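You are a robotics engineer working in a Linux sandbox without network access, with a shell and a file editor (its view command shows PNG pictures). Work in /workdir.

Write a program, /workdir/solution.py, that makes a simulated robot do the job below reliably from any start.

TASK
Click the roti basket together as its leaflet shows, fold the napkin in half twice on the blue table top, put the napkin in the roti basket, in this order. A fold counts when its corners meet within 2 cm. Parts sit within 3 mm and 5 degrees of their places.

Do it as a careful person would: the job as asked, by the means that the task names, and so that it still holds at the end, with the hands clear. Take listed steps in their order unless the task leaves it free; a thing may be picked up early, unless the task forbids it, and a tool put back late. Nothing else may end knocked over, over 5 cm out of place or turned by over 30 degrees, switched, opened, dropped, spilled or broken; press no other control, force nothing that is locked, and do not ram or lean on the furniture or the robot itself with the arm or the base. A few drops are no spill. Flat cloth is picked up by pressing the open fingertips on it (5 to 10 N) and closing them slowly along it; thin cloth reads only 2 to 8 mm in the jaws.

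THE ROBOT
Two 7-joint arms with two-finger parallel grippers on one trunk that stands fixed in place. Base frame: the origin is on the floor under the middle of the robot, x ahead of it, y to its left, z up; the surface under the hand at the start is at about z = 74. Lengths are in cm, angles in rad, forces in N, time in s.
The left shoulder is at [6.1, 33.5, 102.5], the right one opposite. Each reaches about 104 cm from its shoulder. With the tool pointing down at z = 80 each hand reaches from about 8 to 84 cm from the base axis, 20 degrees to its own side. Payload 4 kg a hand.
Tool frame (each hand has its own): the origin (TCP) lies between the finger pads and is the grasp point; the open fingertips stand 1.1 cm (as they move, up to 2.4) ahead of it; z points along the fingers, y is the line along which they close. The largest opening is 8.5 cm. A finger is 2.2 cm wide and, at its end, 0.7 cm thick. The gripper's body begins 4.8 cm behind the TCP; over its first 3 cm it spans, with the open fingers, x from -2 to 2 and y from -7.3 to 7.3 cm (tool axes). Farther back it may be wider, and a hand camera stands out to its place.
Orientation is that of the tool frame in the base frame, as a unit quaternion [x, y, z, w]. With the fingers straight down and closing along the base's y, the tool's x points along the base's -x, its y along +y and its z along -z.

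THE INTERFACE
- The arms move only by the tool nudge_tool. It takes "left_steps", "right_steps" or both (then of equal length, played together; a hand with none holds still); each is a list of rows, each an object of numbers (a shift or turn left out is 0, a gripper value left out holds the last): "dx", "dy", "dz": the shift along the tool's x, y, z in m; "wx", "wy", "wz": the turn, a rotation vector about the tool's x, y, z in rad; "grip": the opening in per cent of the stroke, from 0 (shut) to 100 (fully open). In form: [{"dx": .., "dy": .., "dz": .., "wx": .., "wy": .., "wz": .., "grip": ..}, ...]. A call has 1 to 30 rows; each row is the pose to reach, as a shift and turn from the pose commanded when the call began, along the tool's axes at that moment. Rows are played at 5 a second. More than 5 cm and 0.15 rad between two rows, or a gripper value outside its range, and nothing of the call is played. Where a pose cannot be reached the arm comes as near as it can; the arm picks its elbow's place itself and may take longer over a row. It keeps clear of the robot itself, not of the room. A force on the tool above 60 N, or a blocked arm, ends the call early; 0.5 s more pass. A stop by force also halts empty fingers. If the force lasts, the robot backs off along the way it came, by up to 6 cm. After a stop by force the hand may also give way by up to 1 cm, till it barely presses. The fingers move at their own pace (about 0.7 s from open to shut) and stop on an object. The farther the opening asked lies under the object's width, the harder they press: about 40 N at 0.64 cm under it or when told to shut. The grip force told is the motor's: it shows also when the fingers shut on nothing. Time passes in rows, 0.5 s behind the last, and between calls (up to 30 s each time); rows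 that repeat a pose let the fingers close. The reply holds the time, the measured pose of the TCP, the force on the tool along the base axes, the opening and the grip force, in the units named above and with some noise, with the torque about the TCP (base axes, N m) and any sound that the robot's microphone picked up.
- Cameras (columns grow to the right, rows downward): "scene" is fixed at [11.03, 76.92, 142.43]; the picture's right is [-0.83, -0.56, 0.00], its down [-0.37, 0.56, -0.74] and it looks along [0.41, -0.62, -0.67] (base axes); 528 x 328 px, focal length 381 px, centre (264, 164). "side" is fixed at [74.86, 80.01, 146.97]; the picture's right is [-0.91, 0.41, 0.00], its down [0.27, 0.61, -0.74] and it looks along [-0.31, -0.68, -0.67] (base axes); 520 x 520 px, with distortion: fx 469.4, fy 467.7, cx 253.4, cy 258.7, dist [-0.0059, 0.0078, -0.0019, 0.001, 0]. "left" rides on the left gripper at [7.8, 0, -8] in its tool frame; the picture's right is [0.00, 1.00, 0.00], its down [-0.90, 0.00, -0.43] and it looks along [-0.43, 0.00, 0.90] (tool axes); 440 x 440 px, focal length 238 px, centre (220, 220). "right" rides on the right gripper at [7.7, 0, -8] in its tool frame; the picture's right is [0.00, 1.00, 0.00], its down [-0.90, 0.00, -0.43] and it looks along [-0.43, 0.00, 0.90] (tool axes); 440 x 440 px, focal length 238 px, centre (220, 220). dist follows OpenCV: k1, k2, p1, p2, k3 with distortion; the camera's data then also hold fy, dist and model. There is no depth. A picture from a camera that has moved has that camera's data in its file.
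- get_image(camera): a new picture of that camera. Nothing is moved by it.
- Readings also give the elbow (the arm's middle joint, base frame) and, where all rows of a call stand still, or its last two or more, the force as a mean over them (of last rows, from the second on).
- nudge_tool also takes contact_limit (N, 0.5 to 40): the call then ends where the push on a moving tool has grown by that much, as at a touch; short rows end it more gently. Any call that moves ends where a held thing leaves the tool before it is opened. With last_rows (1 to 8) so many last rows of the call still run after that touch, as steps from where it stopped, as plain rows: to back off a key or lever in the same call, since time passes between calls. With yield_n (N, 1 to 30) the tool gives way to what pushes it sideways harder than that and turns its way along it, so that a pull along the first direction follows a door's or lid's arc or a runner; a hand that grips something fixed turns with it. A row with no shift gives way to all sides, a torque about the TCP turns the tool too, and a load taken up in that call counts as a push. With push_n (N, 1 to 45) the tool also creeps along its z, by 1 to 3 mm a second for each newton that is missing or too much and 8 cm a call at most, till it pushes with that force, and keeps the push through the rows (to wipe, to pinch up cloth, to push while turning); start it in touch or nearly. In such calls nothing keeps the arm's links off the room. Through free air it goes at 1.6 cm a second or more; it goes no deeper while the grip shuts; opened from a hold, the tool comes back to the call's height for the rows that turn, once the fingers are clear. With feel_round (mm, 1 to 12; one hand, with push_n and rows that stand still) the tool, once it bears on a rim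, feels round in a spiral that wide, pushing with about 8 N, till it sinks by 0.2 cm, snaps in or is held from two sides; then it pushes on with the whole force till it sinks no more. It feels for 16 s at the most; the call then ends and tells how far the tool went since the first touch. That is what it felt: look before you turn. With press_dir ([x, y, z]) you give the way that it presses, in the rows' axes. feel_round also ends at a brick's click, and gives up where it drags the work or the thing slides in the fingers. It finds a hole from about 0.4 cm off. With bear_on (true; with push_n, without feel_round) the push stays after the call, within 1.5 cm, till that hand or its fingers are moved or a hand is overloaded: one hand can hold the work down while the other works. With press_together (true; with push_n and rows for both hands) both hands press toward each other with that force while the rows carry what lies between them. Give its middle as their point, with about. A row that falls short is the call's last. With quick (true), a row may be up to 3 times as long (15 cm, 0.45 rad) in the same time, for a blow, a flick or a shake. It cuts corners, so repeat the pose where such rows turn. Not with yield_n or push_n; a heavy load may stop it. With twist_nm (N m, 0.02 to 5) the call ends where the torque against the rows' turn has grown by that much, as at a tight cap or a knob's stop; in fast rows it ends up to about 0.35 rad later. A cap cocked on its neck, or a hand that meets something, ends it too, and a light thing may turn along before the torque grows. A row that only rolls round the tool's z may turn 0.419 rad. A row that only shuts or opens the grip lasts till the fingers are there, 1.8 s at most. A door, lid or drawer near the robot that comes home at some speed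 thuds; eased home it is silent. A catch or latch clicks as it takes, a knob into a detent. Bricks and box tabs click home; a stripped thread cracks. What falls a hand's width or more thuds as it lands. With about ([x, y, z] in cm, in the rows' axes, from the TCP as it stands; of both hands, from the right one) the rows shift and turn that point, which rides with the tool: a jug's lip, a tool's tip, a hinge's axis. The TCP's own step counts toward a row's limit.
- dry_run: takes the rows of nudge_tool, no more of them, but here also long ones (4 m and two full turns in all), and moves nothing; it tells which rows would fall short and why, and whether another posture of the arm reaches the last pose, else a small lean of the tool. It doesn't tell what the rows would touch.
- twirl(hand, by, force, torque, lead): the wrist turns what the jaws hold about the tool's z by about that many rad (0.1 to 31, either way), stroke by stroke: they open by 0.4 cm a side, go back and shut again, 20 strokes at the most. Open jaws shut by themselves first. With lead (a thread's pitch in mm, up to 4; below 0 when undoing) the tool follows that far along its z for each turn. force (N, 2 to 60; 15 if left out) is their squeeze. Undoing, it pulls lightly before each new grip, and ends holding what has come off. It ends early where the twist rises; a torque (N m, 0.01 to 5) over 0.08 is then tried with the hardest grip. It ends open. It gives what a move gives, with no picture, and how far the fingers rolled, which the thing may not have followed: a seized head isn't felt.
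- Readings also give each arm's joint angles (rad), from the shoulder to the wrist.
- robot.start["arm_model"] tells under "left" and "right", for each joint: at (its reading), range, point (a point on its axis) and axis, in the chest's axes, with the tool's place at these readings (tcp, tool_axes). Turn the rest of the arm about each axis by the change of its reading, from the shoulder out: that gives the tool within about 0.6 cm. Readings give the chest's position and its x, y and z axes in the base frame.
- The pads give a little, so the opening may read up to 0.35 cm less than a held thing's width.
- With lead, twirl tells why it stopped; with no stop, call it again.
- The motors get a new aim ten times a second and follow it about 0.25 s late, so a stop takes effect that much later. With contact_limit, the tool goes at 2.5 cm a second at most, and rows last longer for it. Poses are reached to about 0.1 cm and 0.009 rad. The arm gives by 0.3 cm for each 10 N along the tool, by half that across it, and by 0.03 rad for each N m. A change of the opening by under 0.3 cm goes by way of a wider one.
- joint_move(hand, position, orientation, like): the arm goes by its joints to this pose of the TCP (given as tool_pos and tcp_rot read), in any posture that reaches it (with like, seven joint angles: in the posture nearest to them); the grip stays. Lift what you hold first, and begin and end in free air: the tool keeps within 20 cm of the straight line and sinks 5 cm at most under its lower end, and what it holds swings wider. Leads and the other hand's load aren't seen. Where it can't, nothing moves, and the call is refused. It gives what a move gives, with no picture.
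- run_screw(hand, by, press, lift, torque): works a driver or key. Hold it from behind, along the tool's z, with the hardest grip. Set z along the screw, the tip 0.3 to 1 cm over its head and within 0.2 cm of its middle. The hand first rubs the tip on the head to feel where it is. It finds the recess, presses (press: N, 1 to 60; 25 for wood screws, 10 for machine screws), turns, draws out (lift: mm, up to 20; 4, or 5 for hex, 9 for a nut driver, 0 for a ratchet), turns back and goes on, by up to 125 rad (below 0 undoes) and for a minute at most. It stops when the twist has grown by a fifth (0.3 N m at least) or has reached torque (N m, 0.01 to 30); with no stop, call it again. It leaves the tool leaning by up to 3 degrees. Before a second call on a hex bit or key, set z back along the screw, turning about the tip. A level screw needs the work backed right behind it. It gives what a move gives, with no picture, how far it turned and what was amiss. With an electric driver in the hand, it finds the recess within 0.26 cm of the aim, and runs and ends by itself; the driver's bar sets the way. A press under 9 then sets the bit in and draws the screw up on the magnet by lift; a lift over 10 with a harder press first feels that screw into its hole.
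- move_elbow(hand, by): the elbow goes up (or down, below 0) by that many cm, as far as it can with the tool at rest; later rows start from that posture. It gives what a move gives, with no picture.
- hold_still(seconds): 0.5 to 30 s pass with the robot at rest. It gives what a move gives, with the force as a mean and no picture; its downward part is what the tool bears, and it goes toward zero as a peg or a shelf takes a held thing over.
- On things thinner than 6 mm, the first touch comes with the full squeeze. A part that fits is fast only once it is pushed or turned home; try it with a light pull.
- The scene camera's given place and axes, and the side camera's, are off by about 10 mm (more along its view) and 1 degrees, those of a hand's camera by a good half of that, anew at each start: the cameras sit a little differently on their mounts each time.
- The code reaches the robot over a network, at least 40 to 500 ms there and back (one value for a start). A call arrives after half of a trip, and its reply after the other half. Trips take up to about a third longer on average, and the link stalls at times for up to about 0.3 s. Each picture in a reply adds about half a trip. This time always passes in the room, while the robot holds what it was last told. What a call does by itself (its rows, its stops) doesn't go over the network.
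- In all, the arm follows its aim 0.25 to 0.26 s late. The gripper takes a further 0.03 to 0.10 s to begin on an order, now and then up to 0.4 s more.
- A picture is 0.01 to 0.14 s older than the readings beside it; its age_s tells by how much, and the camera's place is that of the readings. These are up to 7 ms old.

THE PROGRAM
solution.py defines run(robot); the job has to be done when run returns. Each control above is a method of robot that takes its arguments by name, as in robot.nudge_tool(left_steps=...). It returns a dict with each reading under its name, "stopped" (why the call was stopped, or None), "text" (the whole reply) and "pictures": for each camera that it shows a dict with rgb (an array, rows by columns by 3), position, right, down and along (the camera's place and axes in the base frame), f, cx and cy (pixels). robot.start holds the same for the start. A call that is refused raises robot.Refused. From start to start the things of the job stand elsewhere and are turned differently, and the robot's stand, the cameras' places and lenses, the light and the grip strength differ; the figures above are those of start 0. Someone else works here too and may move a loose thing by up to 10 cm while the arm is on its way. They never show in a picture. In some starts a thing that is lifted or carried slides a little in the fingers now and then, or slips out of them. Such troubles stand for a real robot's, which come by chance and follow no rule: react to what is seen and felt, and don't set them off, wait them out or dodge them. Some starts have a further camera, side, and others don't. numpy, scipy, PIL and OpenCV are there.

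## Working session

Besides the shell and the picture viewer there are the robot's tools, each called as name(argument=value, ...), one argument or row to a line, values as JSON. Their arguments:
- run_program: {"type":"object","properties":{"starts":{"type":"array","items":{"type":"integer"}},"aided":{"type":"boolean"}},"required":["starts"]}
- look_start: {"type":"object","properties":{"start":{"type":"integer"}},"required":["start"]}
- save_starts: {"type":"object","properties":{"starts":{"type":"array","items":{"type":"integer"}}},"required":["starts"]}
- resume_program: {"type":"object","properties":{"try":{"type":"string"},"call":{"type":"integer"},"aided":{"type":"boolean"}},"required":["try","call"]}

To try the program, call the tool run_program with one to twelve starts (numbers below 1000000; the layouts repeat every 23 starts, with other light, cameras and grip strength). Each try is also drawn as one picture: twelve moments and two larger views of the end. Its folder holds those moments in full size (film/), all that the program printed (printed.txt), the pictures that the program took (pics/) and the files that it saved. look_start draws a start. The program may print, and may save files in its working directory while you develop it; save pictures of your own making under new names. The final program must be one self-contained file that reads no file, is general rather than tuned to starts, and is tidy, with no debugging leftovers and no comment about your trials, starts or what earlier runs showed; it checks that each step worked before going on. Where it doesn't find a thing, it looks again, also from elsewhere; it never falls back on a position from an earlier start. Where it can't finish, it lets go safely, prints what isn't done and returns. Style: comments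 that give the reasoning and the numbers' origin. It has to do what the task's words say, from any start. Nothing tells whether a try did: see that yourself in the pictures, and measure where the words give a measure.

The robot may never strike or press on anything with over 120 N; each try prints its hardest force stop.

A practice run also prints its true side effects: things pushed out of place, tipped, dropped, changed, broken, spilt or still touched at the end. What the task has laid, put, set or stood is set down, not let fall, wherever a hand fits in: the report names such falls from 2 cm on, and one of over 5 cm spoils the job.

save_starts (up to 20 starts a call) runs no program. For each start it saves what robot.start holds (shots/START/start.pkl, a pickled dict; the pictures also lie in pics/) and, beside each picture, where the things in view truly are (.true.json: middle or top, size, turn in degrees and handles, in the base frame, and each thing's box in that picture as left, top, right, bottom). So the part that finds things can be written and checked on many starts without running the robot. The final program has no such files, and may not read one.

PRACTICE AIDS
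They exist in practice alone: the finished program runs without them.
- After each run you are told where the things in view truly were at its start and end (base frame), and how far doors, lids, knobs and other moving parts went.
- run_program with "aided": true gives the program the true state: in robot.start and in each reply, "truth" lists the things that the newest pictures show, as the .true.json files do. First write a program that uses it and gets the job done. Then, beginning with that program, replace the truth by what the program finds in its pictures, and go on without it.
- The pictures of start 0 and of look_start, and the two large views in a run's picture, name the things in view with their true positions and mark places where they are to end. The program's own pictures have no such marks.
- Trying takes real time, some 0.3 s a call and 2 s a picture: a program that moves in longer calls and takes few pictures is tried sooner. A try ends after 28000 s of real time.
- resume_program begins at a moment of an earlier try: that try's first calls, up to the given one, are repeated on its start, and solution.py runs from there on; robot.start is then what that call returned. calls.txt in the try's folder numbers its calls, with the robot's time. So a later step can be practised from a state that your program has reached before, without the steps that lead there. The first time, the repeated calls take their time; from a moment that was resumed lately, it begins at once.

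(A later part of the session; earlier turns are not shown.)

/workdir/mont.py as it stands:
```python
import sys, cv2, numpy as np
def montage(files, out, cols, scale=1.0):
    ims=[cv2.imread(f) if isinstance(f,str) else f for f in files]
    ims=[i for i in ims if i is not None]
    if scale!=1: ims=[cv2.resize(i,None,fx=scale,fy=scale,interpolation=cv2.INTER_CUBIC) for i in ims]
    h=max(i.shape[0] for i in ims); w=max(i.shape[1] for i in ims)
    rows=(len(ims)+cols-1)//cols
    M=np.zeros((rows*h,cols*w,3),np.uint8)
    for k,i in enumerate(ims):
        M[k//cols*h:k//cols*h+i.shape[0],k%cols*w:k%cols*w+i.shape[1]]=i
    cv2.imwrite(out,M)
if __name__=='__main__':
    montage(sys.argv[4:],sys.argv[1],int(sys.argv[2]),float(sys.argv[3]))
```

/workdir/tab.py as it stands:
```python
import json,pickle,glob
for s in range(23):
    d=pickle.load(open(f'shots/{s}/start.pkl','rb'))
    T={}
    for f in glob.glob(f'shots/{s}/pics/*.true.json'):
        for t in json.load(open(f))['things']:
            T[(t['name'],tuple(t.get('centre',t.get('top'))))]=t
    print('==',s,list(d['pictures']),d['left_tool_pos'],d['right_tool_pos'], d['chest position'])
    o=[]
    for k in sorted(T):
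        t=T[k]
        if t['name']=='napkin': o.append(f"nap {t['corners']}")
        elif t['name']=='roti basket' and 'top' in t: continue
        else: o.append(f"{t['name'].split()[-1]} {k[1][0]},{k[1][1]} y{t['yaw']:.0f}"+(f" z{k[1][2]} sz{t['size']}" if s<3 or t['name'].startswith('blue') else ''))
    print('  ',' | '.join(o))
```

```bash
cd /workdir && python tab.py; ls old runs/004_start0 runs/005_start0 runs/006_start0; cat base.py | head -80
```

```text
== 0 ['scene', 'right', 'left', 'side'] [53.79, 7.67, 103.68] [53.16, -33.28, 98.73] [0.0, 0.0, 102.49]
   handle 68.0,26.8 y-90 z77.2 sz[1.4, 7.8, 5.5] | handle 68.0,33.8 y-90 z77.2 sz[1.4, 7.8, 5.5] | top 70.0,-6.7 y-90 z74.0 sz[121.5, 68.0] | nap [[41.2, 12.2, 74.1], [42.6, -18.0, 74.1], [73.0, -17.3, 74.2], [71.6, 13.0, 74.1]] | trim 43.7,-29.8 y-89 z74.6 sz[17.0, 1.2, 1.3] | trim 74.8,-32.1 y-77 z74.6 sz[17.0, 1.2, 1.3] | basket 57.6,-37.9 y-93 z76.2 sz[23.4, 20.8, 4.5] | leaflet 86.2,4.4 y-90 z87.3 sz[42.0, 19.3, 26.5] | grid 48.7,42.1 y159 z74.8 sz[9.5, 19.5, 1.7] | grid 49.2,22.5 y91 z74.8 sz[9.5, 19.5, 1.7]
== 1 ['scene', 'right', 'left', 'side'] [37.58, -2.3, 99.38] [41.65, -49.5, 109.11] [-0.0, 0.01, 102.47]
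   handle 68.0,16.8 y-90 z77.2 sz[1.4, 7.8, 5.5] | handle 68.0,23.8 y-90 z77.2 sz[1.4, 7.8, 5.5] | top 70.0,-16.7 y-90 z74.0 sz[121.5, 68.0] | nap [[47.5, 1.4, 74.1], [49.2, -28.7, 74.1], [78.6, -27.5, 75.8], [77.8, 2.4, 74.2]] | trim 38.9,-45.9 y-111 z74.6 sz[17.0, 1.2, 1.3] | trim 77.6,-49.4 y145 z74.6 sz[17.0, 1.2, 1.3] | basket 55.7,-45.5 y-86 z76.2 sz[23.4, 20.8, 4.5] | grid 48.8,29.5 y-136 z74.8 sz[9.5, 19.5, 1.7] | grid 56.5,8.5 y-94 z74.8 sz[9.5, 19.5, 1.7]
== 2 ['scene', 'right', 'left', 'side'] [44.72, 10.65, 106.06] [44.91, -30.63, 106.63] [-0.0, 0.0, 102.46]
   handle 68.0,26.8 y-90 z77.2 sz[1.4, 7.8, 5.5] | handle 68.0,33.8 y-90 z77.2 sz[1.4, 7.8, 5.5] | top 70.0,-6.7 y-90 z74.0 sz[121.5, 68.0] | nap [[39.9, 16.9, 74.9], [41.4, -13.2, 74.1], [71.7, -12.3, 74.2], [70.2, 17.9, 74.1]] | trim 40.6,-25.5 y-97 z74.6 sz[17.0, 1.2, 1.3] | trim 85.8,-35.1 y-177 z74.6 sz[17.0, 1.2, 1.3] | basket 55.9,-33.5 y85 z76.2 sz[23.4, 20.8, 4.5] | grid 48.7,18.9 y-91 z74.8 sz[9.5, 19.5, 1.7] | grid 49.5,39.0 y68 z74.8 sz[9.5, 19.5, 1.7]
== 3 ['scene', 'right', 'left', 'side'] [43.05, 16.14, 107.01] [49.89, -21.57, 103.32] [0.0, 0.01, 102.47]
   handle 73.0,36.8 y-90 | handle 73.0,43.8 y-90 | top 75.0,3.3 y-90 z74.0 sz[121.5, 68.0] | nap [[46.2, 22.2, 74.1], [47.6, -8.0, 74.1], [78.0, -7.3, 74.2], [76.6, 23.0, 74.1]] | trim 45.1,-14.4 y-97 | trim 82.1,-18.1 y-76 | basket 63.3,-31.2 y-106 | grid 50.6,54.0 y153 | grid 55.1,31.2 y95
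== 4 ['scene', 'right', 'left', 'side'] [54.34, 1.06, 108.45] [47.9, -49.34, 107.54] [0.01, -0.0, 102.47]
   handle 63.0,21.8 y-90 | handle 63.0,28.7 y-90 | top 65.0,-11.7 y-90 z74.0 sz[121.5, 68.0] | nap [[36.3, 7.2, 74.1], [37.6, -23.1, 74.1], [68.0, -22.3, 74.2], [66.6, 7.9, 74.1]] | trim 36.3,-37.0 y87 | trim 66.6,-32.6 y-75 | basket 50.1,-39.2 y-90 | leaflet 86.1,-7.0 y-94 | grid 45.3,33.1 y93 | grid 46.2,17.3 y-70
== 5 ['scene', 'right', 'left', 'side'] [50.0, 21.33, 100.75] [48.93, -23.67, 99.66] [0.02, -0.0, 102.48]
   handle 63.0,36.8 y-90 | handle 63.0,43.8 y-90 | top 65.0,3.3 y-90 z74.0 sz[121.5, 68.0] | nap [[36.2, 22.2, 74.1], [37.6, -8.0, 74.1], [68.0, -7.3, 74.2], [66.6, 23.0, 74.1]] | trim 33.7,-25.5 y-94 | trim 73.1,-18.4 y63 | basket 50.5,-26.1 y-97 | leaflet 83.1,13.9 y-92 | grid 44.1,32.6 y-93 | grid 46.0,51.4 y115
== 6 ['scene', 'right', 'left', 'side'] [43.21, 15.67, 107.84] [50.86, -19.14, 99.83] [0.01, 0.01, 102.47]
   handle 73.0,36.8 y-90 | handle 73.0,43.7 y-90 | top 75.0,3.3 y-90 z74.0 sz[121.5, 68.0] | nap [[50.6, 20.5, 74.1], [51.7, -9.7, 74.1], [82.0, -9.3, 74.2], [81.0, 20.9, 74.1]] | trim 47.2,-29.8 y-109 | trim 78.6,-22.8 y103 | basket 63.1,-21.2 y-89 | grid 52.8,29.9 y-79 | grid 57.0,48.5 y-105
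== 7 ['scene', 'right', 'left', 'side'] [44.79, 10.31, 105.59] [54.54, -30.98, 99.33] [-0.0, 0.01, 102.5]
   handle 68.0,26.8 y-90 | handle 68.0,33.8 y-90 | top 70.0,-6.7 y-90 z74.0 sz[121.5, 68.0] | nap [[38.1, -19.5, 74.1], [68.4, -21.2, 74.2], [69.5, 9.0, 74.1], [39.2, 10.7, 74.1]] | trim 39.8,-30.0 y-91 | trim 87.3,-27.1 y-20 | basket 56.0,-37.8 y-85 | grid 48.1,22.2 y-60 | grid 48.1,43.8 y41
== 8 ['scene', 'right', 'left', 'side'] [54.08, 5.32, 107.66] [47.58, -40.81, 106.95] [0.0, -0.01, 102.5]
   handle 68.0,26.8 y-90 | handle 68.0,33.7 y-90 | top 70.0,-6.7 y-90 z74.0 sz[121.5, 68.0] | nap [[39.5, 8.2, 74.1], [41.7, -22.0, 74.1], [72.0, -20.4, 74.2], [69.8, 9.8, 74.1]] | trim 39.8,-34.9 y95 | trim 81.1,-35.7 y75 | basket 55.3,-37.9 y-90 | leaflet 87.4,-4.2 y-87 | grid 46.5,36.4 y-9 | grid 51.8,19.1 y-90
== 9 ['scene', 'right', 'left', 'side'] [47.03, 56.67, 104.41] [46.35, -28.39, 108.01] [-0.02, -0.0, 102.49]
   handle 73.0,21.8 y-90 | handle 73.0,28.8 y-90 | top 75.0,-11.7 y-90 z74.0 sz[121.5, 68.0] | nap [[46.3, 7.2, 74.1], [47.6, -23.0, 74.1], [78.0, -22.3, 74.2], [76.6, 8.0, 74.1]] | trim 45.9,-37.3 y-79 | trim 81.3,-12.4 y81 | basket 65.6,-40.2 y-69 | grid 55.5,14.2 y-90 | grid 56.9,32.6 y-33
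== 10 ['scene', 'right', 'left', 'side'] [45.81, 4.16, 99.6] [42.92, -38.67, 108.99] [0.0, -0.0, 102.47]
   handle 58.0,26.8 y-90 | handle 58.0,33.8 y-90 | top 60.0,-6.7 y-90 z74.0 sz[121.5, 68.0] | nap [[31.2, 12.2, 74.1], [32.6, -18.0, 74.1], [63.0, -17.3, 74.2], [61.6, 13.0, 74.1]] | trim 29.6,-37.1 y109 | trim 64.4,-38.9 y78 | basket 48.5,-32.1 y89 | leaflet 76.1,-2.8 y-90 | grid 37.8,23.8 y72 | grid 41.8,43.4 y-140
== 11 ['scene', 'right', 'left', 'side'] [54.3, -1.47, 106.58] [50.28, -47.77, 106.9] [-0.0, 0.0, 102.51]
   handle 68.0,16.8 y-90 | handle 68.0,23.8 y-90 | top 70.0,-16.7 y-90 z74.0 sz[121.5, 68.0] | nap [[40.1, 3.9, 74.1], [42.9, -26.2, 74.1], [73.1, -24.0, 74.2], [70.4, 6.2, 74.1]] | trim 40.4,-42.8 y113 | trim 77.5,-39.5 y-149 | basket 56.5,-42.2 y-90 | leaflet 89.7,-9.7 y-95 | grid 47.5,33.9 y103 | grid 50.4,16.7 y-67
== 12 ['scene', 'right', 'left', 'side'] [53.73, 7.98, 99.82] [48.51, -36.52, 101.43] [-0.01, -0.01, 102.48]
   handle 63.0,21.8 y-90 | handle 63.0,28.8 y-90 | top 65.0,-11.7 y-90 z74.0 sz[121.5, 68.0] | nap [[36.3, 7.2, 74.1], [37.6, -23.0, 74.1], [68.0, -22.3, 74.2], [66.6, 8.0, 74.1]] | trim 32.2,-18.4 y-92 | trim 73.0,-46.6 y46 | basket 46.4,-38.0 y-88 | leaflet 83.7,-14.1 y-101 | grid 44.6,21.8 y-89 | grid 47.0,40.4 y30
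== 13 ['scene', 'right', 'left', 'side'] [37.54, 2.54, 102.81] [50.93, -37.1, 106.0] [-0.0, 0.01, 102.48]
   handle 73.0,16.8 y-90 | handle 73.0,23.8 y-90 | top 75.0,-16.7 y-90 z74.0 sz[121.5, 68.0] | nap [[46.3, 2.2, 74.1], [47.6, -28.0, 74.1], [78.0, -27.3, 74.2], [76.6, 3.0, 74.1]] | trim 44.2,-43.7 y-81 | trim 85.9,-35.1 y-85 | basket 61.6,-43.2 y-90 | grid 53.5,12.7 y65 | grid 59.5,35.1 y-88
== 14 ['scene', 'right', 'left', 'side'] [37.37, 4.39, 102.2] [44.05, -31.82, 107.35] [-0.01, 0.0, 102.48]
   handle 68.0,26.8 y-90 | handle 68.0,33.8 y-90 | top 70.0,-6.7 y-90 z74.0 sz[121.5, 68.0] | nap [[41.2, 12.2, 74.1], [42.6, -18.0, 74.1], [73.0, -17.3, 74.2], [71.6, 13.0, 74.1]] | trim 40.0,-38.3 y99 | trim 76.6,-38.0 y167 | basket 54.9,-37.8 y-91 | grid 44.6,41.9 y164 | grid 49.6,18.0 y-91
== 15 ['scene', 'right', 'left', 'side'] [37.49, 3.04, 105.59] [55.52, -50.8, 98.82] [-0.02, -0.01, 102.49]
   handle 63.0,26.8 y-90 | handle 63.0,33.8 y-90 | top 65.0,-6.7 y-90 z74.0 sz[121.5, 68.0] | nap [[36.4, 14.0, 74.1], [37.8, -16.2, 74.1], [68.2, -15.4, 74.2], [66.8, 14.8, 74.1]] | trim 34.3,-39.1 y-83 | trim 68.8,-33.6 y103 | basket 49.7,-37.9 y80 | grid 42.2,23.5 y-92 | grid 53.6,42.8 y76
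== 16 ['scene', 'right', 'left', 'side'] [37.55, 2.4, 102.28] [51.2, -41.52, 106.23] [-0.0, -0.02, 102.47]
   handle 68.0,26.8 y-90 | handle 68.0,33.8 y-90 | top 70.0,-6.7 y-90 z74.0 sz[121.5, 68.0] | nap [[37.5, -15.9, 74.1], [67.6, -19.1, 74.2], [70.2, 11.0, 74.1], [40.0, 14.2, 74.1]] | trim 42.8,-43.3 y87 | trim 85.1,-36.2 y-23 | basket 56.0,-35.2 y-90 | grid 49.5,22.1 y-84 | grid 51.3,41.0 y-135
== 17 ['scene', 'right', 'left', 'side'] [54.3, 2.04, 107.9] [43.24, -40.43, 101.65] [-0.0, 0.02, 102.48]
   handle 73.0,21.8 y-90 | handle 73.0,28.8 y-90 | top 75.0,-11.7 y-90 z74.0 sz[121.5, 68.0] | nap [[46.3, 7.2, 74.1], [47.6, -23.0, 74.1], [78.0, -22.3, 74.2], [76.6, 8.0, 74.1]] | trim 47.6,-39.9 y-76 | trim 85.8,-35.4 y163 | basket 62.8,-40.4 y-89 | grid 52.7,16.9 y87 | grid 52.9,37.1 y21
== 18 ['scene', 'right', 'left', 'side'] [54.35, 1.03, 108.04] [47.2, -49.8, 106.19] [0.01, 0.01, 102.48]
   handle 58.0,21.8 y-90 | handle 58.0,28.7 y-90 | top 60.0,-11.7 y-90 z74.0 sz[121.5, 68.0] | nap [[31.3, 7.2, 74.1], [32.6, -23.1, 74.1], [63.0, -22.3, 74.2], [61.6, 7.9, 74.1]] | trim 31.9,-39.0 y79 | trim 69.2,-44.2 y-96 | basket 49.6,-45.3 y-8 | leaflet 80.6,-5.7 y-87 | grid 38.7,33.2 y-67 | grid 56.3,13.6 y91
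== 19 ['scene', 'right', 'left', 'side'] [45.68, 5.34, 99.52] [49.9, -38.0, 102.01] [-0.02, 0.01, 102.47]
   handle 68.0,21.8 y-90 | handle 68.0,28.7 y-90 | top 70.0,-11.7 y-90 z74.0 sz[121.5, 68.0] | nap [[41.3, 7.2, 74.1], [42.6, -23.1, 74.1], [73.0, -22.3, 74.2], [71.6, 7.9, 74.1]] | trim 42.7,-36.6 y-90 | trim 58.7,-25.5 y-7 | basket 57.4,-40.6 y-91 | leaflet 85.8,-3.3 y-96 | grid 47.0,16.4 y-97 | grid 53.0,35.0 y16
== 20 ['scene', 'right', 'left', 'side'] [45.52, 6.68, 105.31] [50.99, -33.45, 99.66] [0.0, 0.01, 102.48]
   handle 58.0,31.8 y-90 | handle 58.0,38.8 y-90 | top 60.0,-1.7 y-90 z74.0 sz[121.5, 68.0] | nap [[31.2, 17.2, 74.1], [32.6, -13.0, 74.1], [63.0, -12.3, 74.2], [61.6, 18.0, 74.1]] | trim 34.5,-16.3 y13 | trim 71.0,-29.8 y99 | basket 46.3,-36.4 y-83 | leaflet 81.3,2.7 y-86 | grid 37.8,41.6 y-80 | grid 38.9,26.3 y-77
== 21 ['scene', 'right', 'left', 'side'] [54.31, -2.29, 107.65] [51.25, -53.88, 99.32] [0.01, 0.01, 102.48]
   handle 58.0,21.8 y-90 | handle 58.0,28.7 y-90 | top 60.0,-11.7 y-90 z74.0 sz[121.5, 68.0] | nap [[31.3, 7.2, 74.1], [32.6, -23.1, 74.1], [63.0, -22.3, 74.2], [61.6, 7.9, 74.1]] | trim 47.2,-26.7 y14 | trim 70.2,-35.1 y82 | basket 48.2,-51.9 y-73 | leaflet 77.5,-2.1 y-84 | grid 40.3,17.0 y-109 | grid 42.9,38.0 y-151
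== 22 ['scene', 'right', 'left', 'side'] [53.94, 6.58, 106.79] [49.2, -38.86, 104.16] [-0.01, 0.02, 102.48]
   handle 68.0,26.8 y-90 | handle 68.0,33.7 y-90 | top 70.0,-6.7 y-90 z74.0 sz[121.5, 68.0] | nap [[41.3, 12.2, 74.1], [42.6, -18.1, 74.1], [73.0, -17.3, 74.2], [71.6, 12.9, 74.1]] | trim 40.9,-34.6 y-104 | trim 83.6,-35.8 y53 | basket 57.1,-36.4 y-94 | leaflet 91.2,-1.8 y-87 | grid 48.4,40.1 y75 | grid 51.9,24.3 y79
old:
e1.py
e2.py
e3.py
e4.py
e5.py
e6.py
e7.py
e8.py
e9.py

runs/004_start0:
bas0.pkl
bas0.png
bas1.pkl
bas1.png
bas2.pkl
bas2.png
calls.txt
film
film.png
grid0.pkl
grid0.png
grid1.pkl
grid1.png
hand0.pkl
hand0.png
hand1.pkl
hand1.png
leaf0.pkl
leaf0.png
leaf1.pkl
leaf1.png
leaf2.pkl
leaf2.png
leaf3.pkl
leaf3.png
leaf4.pkl
leaf4.png
leaf5.pkl
leaf5.png
leaf6.pkl
leaf6.png
pics
printed.txt
solution.py
trim0.pkl
trim0.png

runs/005_start0:
cal_left00.pkl
cal_left00.png
cal_left10.pkl
cal_left10.png
cal_left11.pkl
cal_left11.png
cal_left20.pkl
cal_left20.png
cal_left30.pkl
cal_left30.png
cal_left31.pkl
cal_left31.png
cal_left40.pkl
cal_left40.png
cal_left50.pkl
cal_left50.png
cal_left51.pkl
cal_left51.png
cal_right00.pkl
cal_right00.png
cal_right10.pkl
cal_right10.png
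cal_right11.pkl
cal_right11.png
cal_right20.pkl
cal_right20.png
cal_right30.pkl
cal_right30.png
cal_right31.pkl
cal_right31.png
cal_right40.pkl
cal_right40.png
cal_right50.pkl
cal_right50.png
cal_right51.pkl
cal_right51.png
calls.txt
film
film.png
pics
printed.txt
solution.py

runs/006_start0:
calls.txt
film
film.png
g_done.pkl
g_done.png
g_held.pkl
g_held.png
g_held2.pkl
g_held2.png
g_in.pkl
g_in.png
g_over.pkl
g_over.png
g_pre.pkl
g_pre.png
g_pulled.pkl
g_pulled.png
g_pushed.pkl
g_pushed.png
g_put.pkl
g_put.png
g_side.pkl
g_side.png
pics
printed.txt
solution.py
import numpy as np, cv2, pickle, time
from scipy.spatial.transform import Rotation as Rot
SH={'left':np.array([6.1,33.5,102.5]),'right':np.array([6.1,-33.5,102.5])}
def unit(v): v=np.asarray(v,float); return v/np.linalg.norm(v)
def rz(d): return Rot.from_euler('z',d,degrees=True).as_matrix()
def down(yaw=0.0, lean=0.0, roll=0.0):
    R0=np.diag([-1.,1.,-1.])
    return rz(yaw)@Rot.from_euler('y',-lean,degrees=True).as_matrix()@Rot.from_euler('x',roll,degrees=True).as_matrix()@R0
def wrist(h,p,R):
    w=p-31.0*R[:,2]; v=w-SH[h]; d=np.linalg.norm(v); u=v/d; dd=min(d,73.4)
    a=(42.1**2-31.4**2+dd*dd)/(2*dd); up=unit(np.array([0,0,1.])-u*u[2])
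    e=SH[h]+a*u+np.sqrt(42.1**2-a*a)*up
    f=R.T@(w-e)
    return d, np.arctan2(f[1],f[0])*(1 if h=='left' else -1)*-1
class B:
    def __init__(s,robot):
        s.r=robot; s.last=robot.start; s.n=0; s.log=[]; s.truth=robot.start.get('truth')
    def pose(s,h):
        return np.array(s.last[h+'_tool_pos'],float), Rot.from_quat(s.last[h+'_tcp_rot']).as_matrix()
    def nudge(s,**k):
        s.last=s.r.nudge_tool(**k); return s.last
    def path(s,h,pp,RR,step,rstep=0.14,long=False):
        p0,R0=s.pose(h)
        w=Rot.from_matrix(R0.T@RR).as_rotvec()
        z0,z1=R0[:,2],RR[:,2]; c=np.cross(z0,z1); sw=c/max(np.linalg.norm(c),1e-9)*np.arctan2(np.linalg.norm(c),z0@z1)
        tw=Rot.from_matrix((Rot.from_rotvec(sw).as_matrix()@R0).T@RR).as_rotvec()[2]
        if long: tw-=np.sign(tw)*2*np.pi
        n=max(1,int(np.ceil(max(np.linalg.norm(pp-p0)/step,np.hypot(np.linalg.norm(sw),tw)/rstep))))
        return [(p0+(pp-p0)*f,Rot.from_rotvec(sw*f).as_matrix()@R0@Rot.from_rotvec([0,0,tw*f]).as_matrix()) for f in np.arange(1,n+1)/n]
    def rows(s,h,poses,grip=None):
        p0,R0=s.pose(h); out=[]; wl=np.zeros(3)
        for p,R in poses:
            w=Rot.from_matrix(R0.T@R).as_rotvec(); n=np.linalg.norm(w)
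            if n>1e-6:
                w2=w-2*np.pi*w/n
                if np.linalg.norm(w2-wl)<np.linalg.norm(w-wl): w=w2
            wl=w
            r=dict(zip(('dx','dy','dz','wx','wy','wz'),map(float,np.r_[R0.T@(p-p0)/100,w])))
            if grip is not None: r['grip']=float(grip)
            out.append(r)
        return out
    def move(s,h,p=None,R=None,grip=None,step=4.0,hold=0,**k):
        p0,R0=s.pose(h)
        p=p0 if p is None else np.array(p,float); R=R0 if R is None else R
        long=False
        if np.linalg.norm(Rot.from_matrix(R0.T@R).as_rotvec())>0.3:
            for long in (False,True,False):
                t=s.r.dry_run(**{h+'_steps':s.rows(h,s.path(h,p,R,10,0.5,long))})
                if 'every row' in t['text']: break
                print('dry',long,t['text'])
        P=s.path(h,p,R,step,long=long)
        P+=[P[-1]]*hold
        while P:
            n=len(P) if len(P)<=21 else 20
            s.nudge(**{h+'_steps':s.rows(h,P[:n],grip)},**k); P=P[n:]
            if s.last['stopped']: break
        return s.last
    def fine(s,h,p,R,grip=None):
        s.move(h,p,R,grip); return s.move(h,p,R)
    def grip(s,h,g): return s.nudge(**{h+'_steps':[{'grip':g}]})
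    def say(s,h,tag=''):
        r=s.last; extra=[l for l in r['text'].split('\n') if not l.startswith(('left_','right_','chest','t:','left j','right j'))]
        print(tag,r['t'],r[h+'_tool_pos'],r[h+'_tcp_rot'],'F',r[h+'_wrist_force'],'T',r[h+'_wrist_torque'],'op',r[h+'_opening'],r[h+'_grasp_force'],'j7',r[h+'_joint angles'][6],(r['stopped'] or '')[:40],[e[:200] for e in extra if not e.startswith('stopped')])
    def pic(s,c,name=None):
        r=s.r.get_image(camera=c); p=r['pictures'][c]
        if r.get('truth'): s.truth=r['truth']
        if name:
            cv2.imwrite(name+'.png',p['rgb'][...,::-1])
            pickle.dump(dict(cam=c,pic=p,pose={h:s.pose(h) for h in('left','right')},truth=r.get('truth'),reply={k:v for k,v in r.items() if k!='pictures'},last={k:v for k,v in s.last.items() if k!='pictures'}),open(name+'.pkl','wb'))
        return p

def tr(b,name): return [(t.get('centre'),t.get('yaw'),t.get('tilt')) for t in b.truth if t['name']==name and 'centre' in t]
def touch(b,h,z,lim=3,**k):
    p,R=b.pose(h); return b.move(h,[p[0],p[1],z],R,step=0.25,contact_limit=lim,**k)
def both(b,PL,PR,gl=None,gr=None,**k):
    while PL:
        n=min(len(PL),30)
        b.nudge(left_steps=b.rows('left',PL[:n],gl),right_steps=b.rows('right',PR[:n],gr),**k); PL=PL[n:]; PR=PR[n:]
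def nap(b,name=None):
    b.pic('side',name)
```

View /workdir/start0/pics/000_side.png

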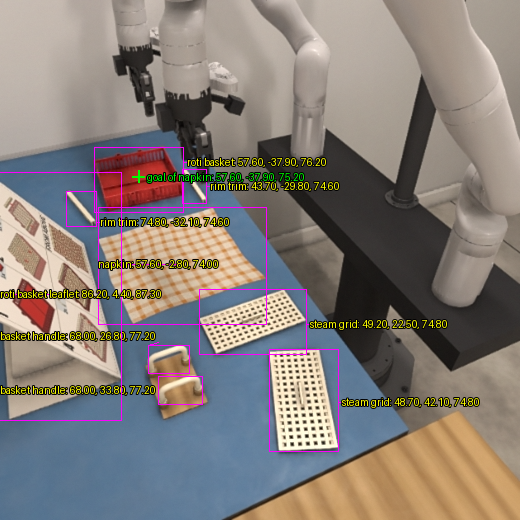

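View /workdir/start0/pics/000_scene.png

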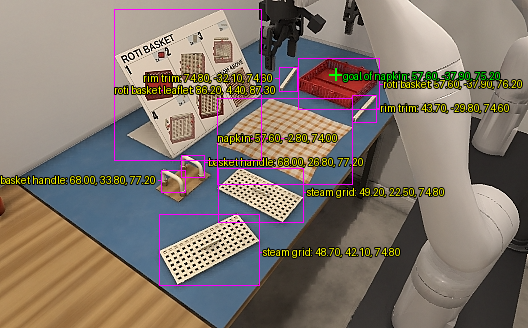

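```bash
cd /workdir && python mont.py v/a.png 3 1.0 runs/004_start0/{bas0,bas1,bas2,grid0,grid1,hand0,hand1,trim0,leaf0}.png && python mont.py v/b.png 3 1.0 runs/006_start0/g_{pre,held,over,in,done}.png runs/007_start0/t_*.png; ls runs/007_start0 runs/010_start0; cat old/e4.py old/e5.py | head -120
```

```text
runs/007_start0:
calls.txt
film
film.png
g_pulled.pkl
g_pulled.png
pics
printed.txt
solution.py
t_done.pkl
t_done.png
t_held.pkl
t_held.png
t_in.pkl
t_in.png
t_over.pkl
t_over.png
t_pre.pkl
t_pre.png
t_pushed.pkl
t_pushed.png
t_side.pkl
t_side.png
t_side2.pkl
t_side2.png

runs/010_start0:
b_held.pkl
b_held.png
calls.txt
film
film.png
h_at.pkl
h_at.png
h_done.pkl
h_done.png
h_got.pkl
h_got.png
h_held.pkl
h_held.png
h_in.pkl
h_in.png
h_l.pkl
h_l.png
h_over.pkl
h_over.png
h_pre.pkl
h_pre.png
h_s.pkl
h_s.png
h_see.pkl
h_see.png
pics
printed.txt
solution.py
def run(robot):
    b=B(robot); h='right'
    q=np.array([57.55,-42.9,0]); R=down(-183)
    b.fine(h,q+[0,0,78.5],R,grip=25); touch(b,h,76); b.say(h,'t'); p,_=b.pose(h); b.move(h,p+[0,0,0.15],R); b.grip(h,0)
    b.move(h,p+[0,0,1.0],R,step=0.2,hold=5); b.say(h,'pull'); b.pic(h,'g_pulled'); print(tr(b,'steam grid'),tr(b,'roti basket'))
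    touch(b,h,76); b.say(h,'t')
    b.grip(h,25); b.move(h,q+[0,0,86],R)
    R=down(-89); b.move(h,[43.7,-29.8,84],R,grip=35); b.fine(h,[43.7,-29.8,77.2],R); b.pic(h,'t_pre'); touch(b,h,75); b.say(h,'t')
    p,_=b.pose(h); b.move(h,p+[0,0,0.25],R); b.grip(h,0); b.say(h,'grip'); b.move(h,p+[0,0,8],R); b.pic(h,'t_held'); print(tr(b,'rim trim'))
    b.move(h,[46,-12,86],R)
    b.move('left',[46,7,86],down(-90+0,62)); b.say('left'); b.pic('left','t_side')
    b.move(h,[46,-9,86],down(-89-45)); b.pic('left','t_side2')
    b.move('left',[45,30,95],down(60))
    q=np.array([57.6,-37.9,0])+rz(-93)@[0,-10.1,0]; R=down(-93); print(q)
    b.move(h,q+[0,0,84],R); b.fine(h,q+[0,0,82],R); b.pic(h,'t_over'); print(tr(b,'rim trim'))
    touch(b,h,78,3); b.say(h,'in'); b.pic(h,'t_in'); print(tr(b,'rim trim'))
    for f in (5,10,15,20,30):
        b.nudge(right_steps=[{}]*8,push_n=f); b.say(h,f'push{f}'); b.pic(h); print(tr(b,'rim trim'),tr(b,'roti basket'))
    b.pic(h,'t_pushed')
    b.grip(h,35); b.say(h,'open'); b.move(h,q+[0,0,88],R); b.pic(h,'t_done'); print(tr(b,'rim trim'),tr(b,'roti basket'))
def run(robot):
    b=B(robot)
    b.move('right',[45,-35,95],down(-90),grip=35)
    h='left'; c=np.array([68.0,26.8,79.5])
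    R=down(180,-42); G=c+[-3.0,0,-0.8]; p=G-1.7*R[:,2]
    b.move(h,[55,26.8,95],down(180),grip=35); b.say(h); print(b.last['left_joint angles'])
    b.move(h,p-5*R[:,2],R); b.say(h); print(b.last['left_joint angles'],b.last['left_elbow']); b.pic(h,'h_pre')
    b.fine(h,p,R); b.grip(h,0); b.say(h,'grip'); b.move(h,p+[0,0,3],R,step=0.5); b.say(h,'lift'); b.pic(h,'h_held'); print(tr(b,'basket handle'))
    c2=np.array([52,0,83.]); T=rz(-90)
    b.move(h,c2+T@(p-c),T@R); b.fine(h,c2+T@(p-c),T@R); b.say(h,'over'); print(b.last['left_joint angles'],b.last['left_elbow'])
    h='right'; R2=down(90,35); q=c2-1.7*R2[:,2]
    b.move(h,q-8*R2[:,2],R2); b.say(h); print(b.last['right_joint angles']); b.pic(h,'h_see'); print(tr(b,'basket handle'))
    print(robot.dry_run(right_steps=[{'dz':0.04},{'dz':0.08}])['text'])
    b.move(h,q,R2,step=1,contact_limit=4); b.say(h,'at'); b.pic(h,'h_at'); b.pic('side','h_s'); b.pic('left','h_l')
    b.grip(h,0); b.say(h,'grip'); b.say('left'); b.grip('left',35); p,R=b.pose('left'); b.move('left',p-6*R[:,2],R); b.pic(h,'h_got'); print(tr(b,'basket handle'))
    b.move('left',[45,30,95],down(90))
    for side in (1,):
        s=np.array([57.6,-38.0,0])+rz(-93)@[-11.0*side,0,0]; R3=down(-3,35); print(s)
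        b.move(h,s+[0,0,86]-1.7*R3[:,2],R3); b.fine(h,s+[0,0,84]-1.7*R3[:,2],R3); b.say(h); print(b.last['right_joint angles']); b.pic(h,'h_over'); print(tr(b,'basket handle'))
        touch(b,h,80,3); b.say(h,'in'); b.pic(h,'h_in'); print(tr(b,'basket handle'))
        for f in (5,10,15,20):
            b.nudge(right_steps=[{}]*8,push_n=f,press_dir=list(R3.T@[0,0,-1])); b.say(h,f'push{f}'); pass
        b.grip(h,35); p,R=b.pose(h); b.move(h,p-6*R[:,2],R); b.pic(h,'h_done'); print(tr(b,'basket handle'))
    h='right'; R=down(-93); s=np.array([57.6,-37.9,0])+rz(-93)@[0,-10.1,0]
    b.move(h,s+[0,0,88],R,grip=30); b.fine(h,s+[0,0,78],R); b.last=robot.hold_still(seconds=2); b.say(h,'tare'); b.grip(h,0); b.say(h,'grip')
    b.move(h,s+[0,0,81],R,step=0.5); b.last=robot.hold_still(seconds=2); b.say(h,'held'); b.pic(h,'b_held'); print(tr(b,'roti basket'),tr(b,'basket handle'))
```

View /workdir/v/a.png

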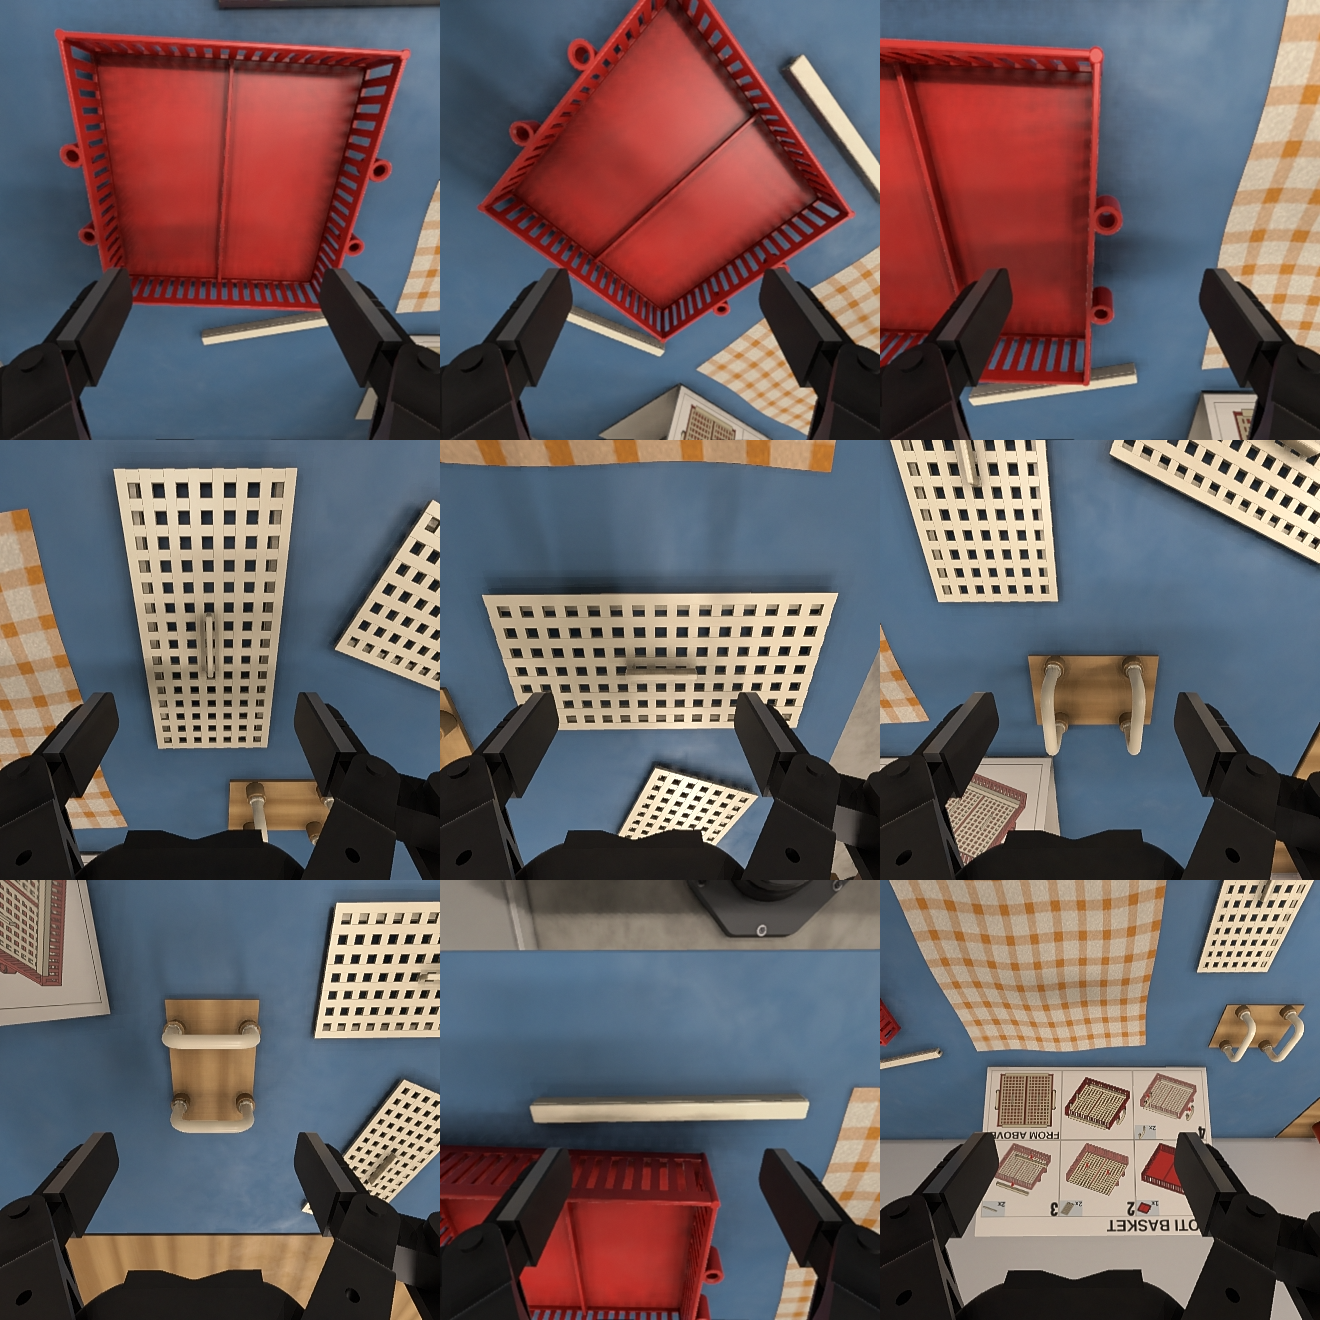

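View /workdir/v/b.png

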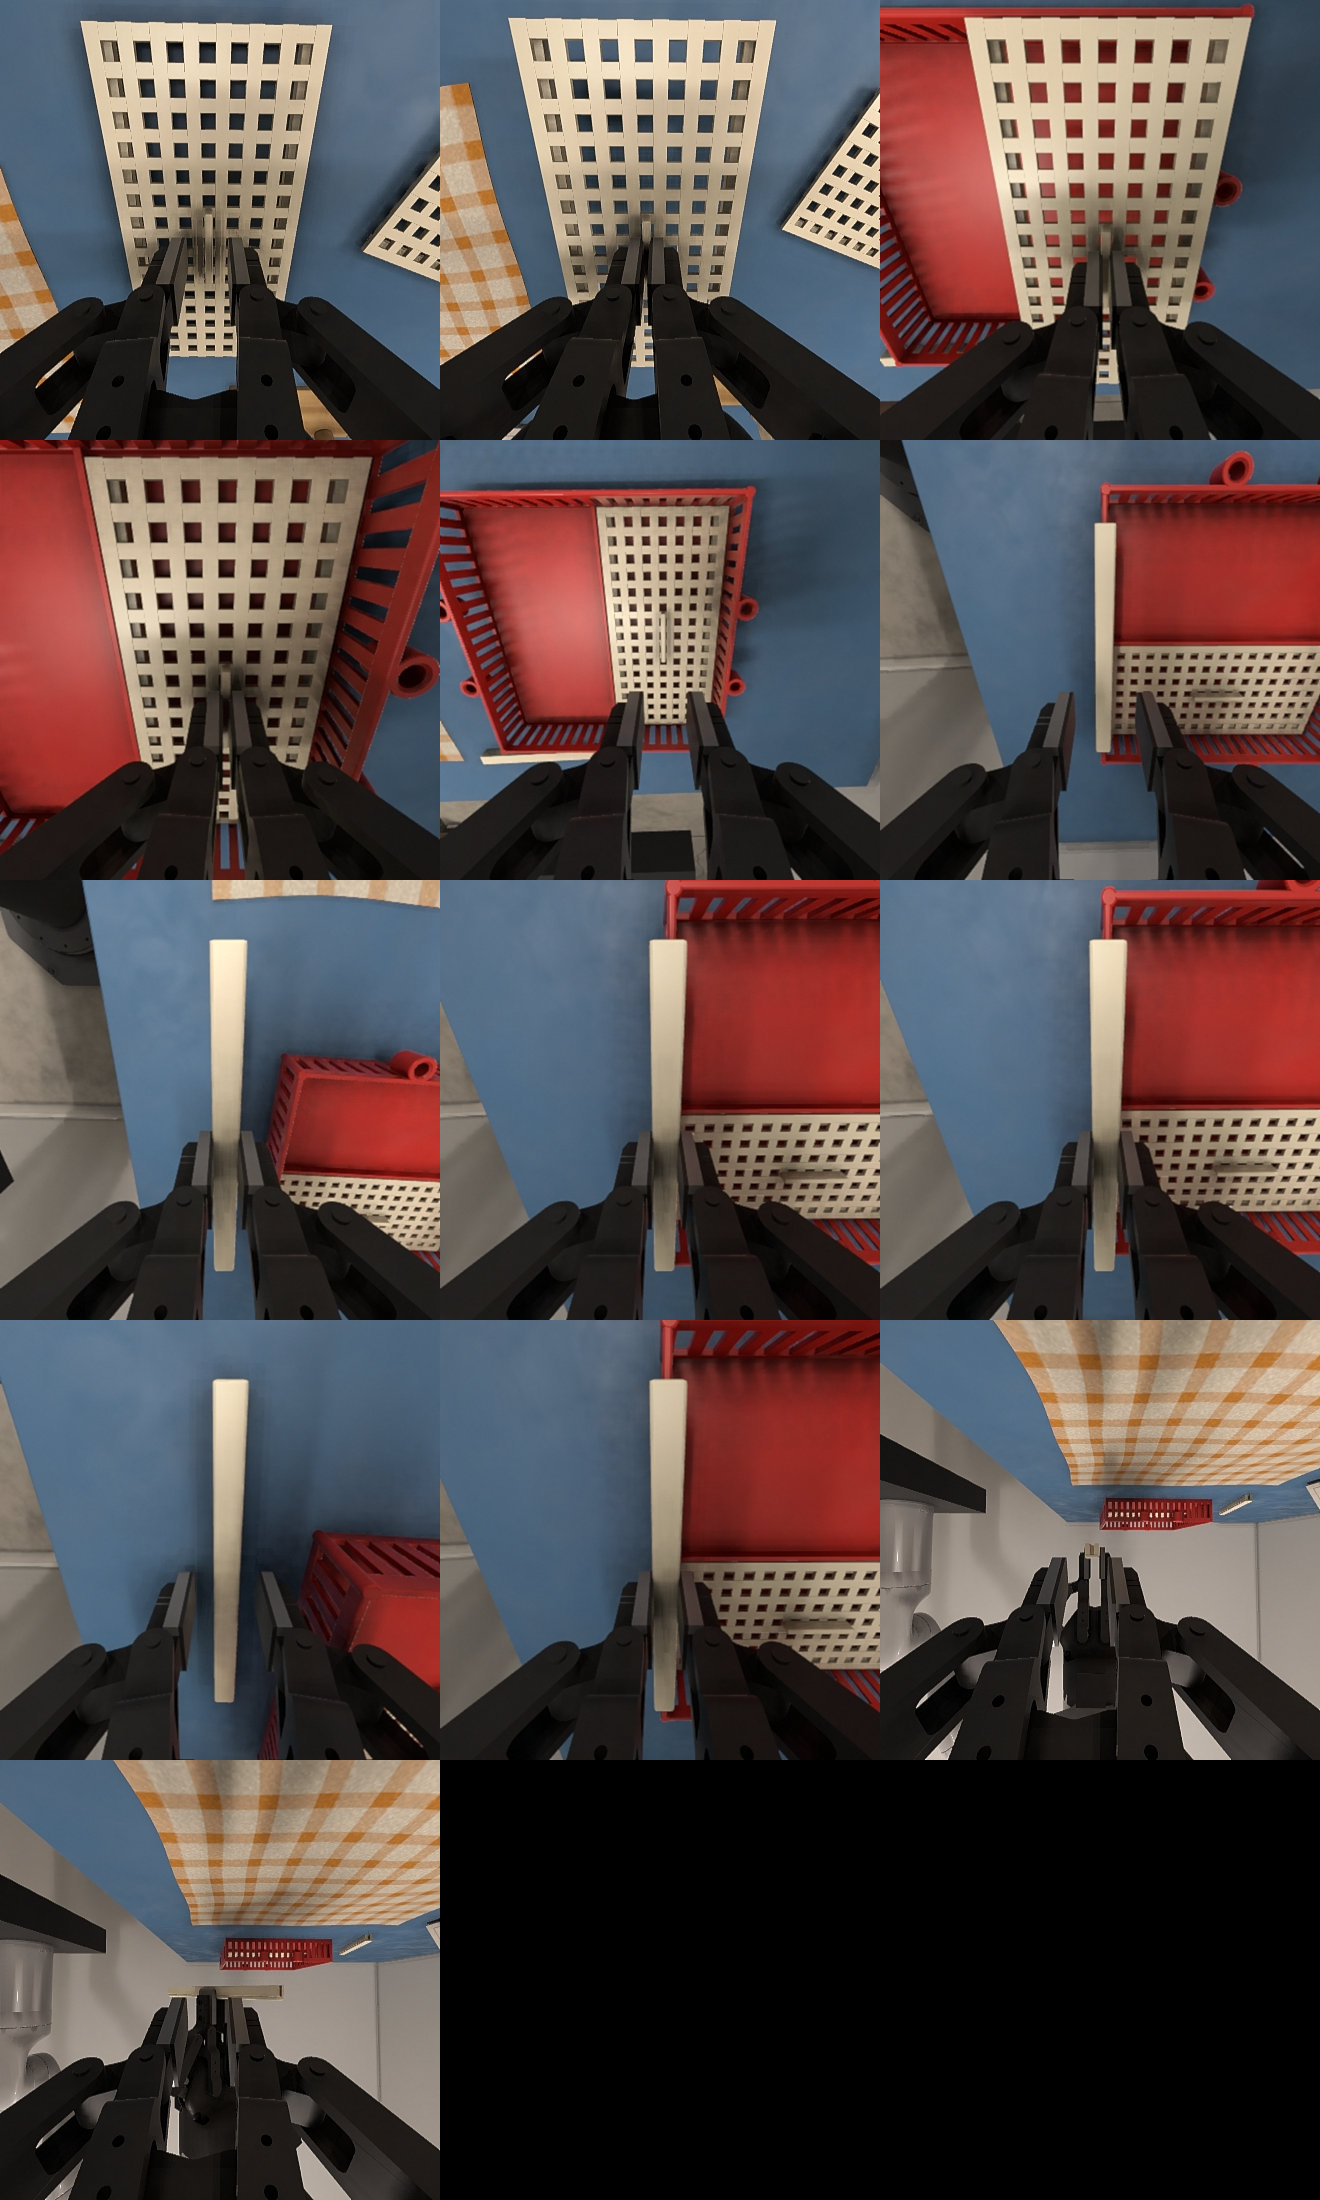

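```bash
cd /workdir && python - <<'E'
import pickle,json,glob
for s in range(23):
    d=pickle.load(open(f'shots/{s}/start.pkl','rb'))
    print(s,[(c,round(p['f'],1),p['cx'],p['cy'],p['rgb'].shape[:2],'dist' in p) for c,p in d['pictures'].items() if c in('left','right')]) if s<4 or any('dist' in d['pictures'][c] or abs(d['pictures'][c]['f']-237.6)>.1 for c in('left','right')) else None
d=pickle.load(open('runs/010_start0/h_over.pkl','rb'))
for t in d['truth']: print({k:v for k,v in t.items() if k not in('box',)})
E
python mont.py v/a.png 3 1.0 shots/{7,9,1,13,12,18}/pics/000_side.png; ls shots/7/pics
```

```text
0 [('right', 237.6, 220.0, 220.0, (440, 440), False), ('left', 237.6, 220.0, 220.0, (440, 440), False)]
1 [('right', 237.6, 220.0, 220.0, (440, 440), False), ('left', 237.6, 220.0, 220.0, (440, 440), False)]
2 [('right', 237.6, 220.0, 220.0, (440, 440), False), ('left', 237.6, 220.0, 220.0, (440, 440), False)]
3 [('right', 237.6, 220.0, 220.0, (440, 440), False), ('left', 237.6, 220.0, 220.0, (440, 440), False)]
{'name': 'roti basket', 'centre': [57.6, -37.9, 76.2], 'size': [23.4, 20.8, 4.5], 'yaw': -93.0, 'tilt': 0, 'foot_top_z': [74.0, 78.5]}
{'name': 'steam grid', 'centre': [57.5, -42.9, 75.2], 'size': [9.5, 19.5, 1.7], 'yaw': 87.0, 'tilt': 0, 'foot_top_z': [74.4, 76.1]}
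{'name': 'steam grid', 'centre': [48.7, 42.1, 74.8], 'size': [9.5, 19.5, 1.7], 'yaw': 159.0, 'tilt': 0, 'foot_top_z': [74.0, 75.7]}
{'name': 'basket handle', 'centre': [68.0, 33.8, 77.2], 'size': [1.4, 7.8, 5.5], 'yaw': -90.0, 'tilt': 0, 'foot_top_z': [74.5, 80.0]}
{'name': 'rim trim', 'centre': [43.7, -29.8, 74.6], 'size': [17.0, 1.2, 1.3], 'yaw': -89.0, 'tilt': 0, 'foot_top_z': [74.0, 75.3]}
{'name': 'basket handle', 'centre': [58.3, -27.1, 81.9], 'size': [1.4, 7.8, 5.5], 'yaw': 87.0, 'tilt': 1, 'foot_top_z': [79.1, 84.6]}
{'name': 'rim trim', 'centre': [74.8, -32.1, 74.6], 'size': [17.0, 1.2, 1.3], 'yaw': -77.0, 'tilt': 0, 'foot_top_z': [74.0, 75.3]}
{'name': 'napkin', 'centre': [57.6, -2.8, 74.0], 'corners': [[41.2, 12.2, 74.1], [42.6, -18.0, 74.1], [73.0, -17.3, 74.2], [71.6, 13.0, 74.1]], 'top_z': 74.2, 'own_corners': [[41.2, 12.2, 74.1], [42.6, -18.0, 74.1], [73.0, -17.3, 74.2], [71.6, 13.0, 74.1]], 'lies_open': 1.0}
{'name': 'blue table top', 'top': [70.0, -6.7, 74.0], 'size': [121.5, 68.0], 'yaw': -90.0}
{'name': 'roti basket', 'top': [57.6, -37.9, 75.2], 'size': [19.6, 19.6], 'yaw': -93.0}
{'name': 'roti basket leaflet', 'centre': [86.2, 4.4, 87.3], 'size': [42.0, 19.3, 26.5], 'yaw': -90.0, 'tilt': 0, 'foot_top_z': [74.0, 100.5]}
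000_left.json
000_left.png
000_left.true.json
000_right.json
000_right.png
000_right.true.json
000_scene.json
000_scene.png
000_scene.true.json
000_side.json
000_side.png
000_side.true.json
```

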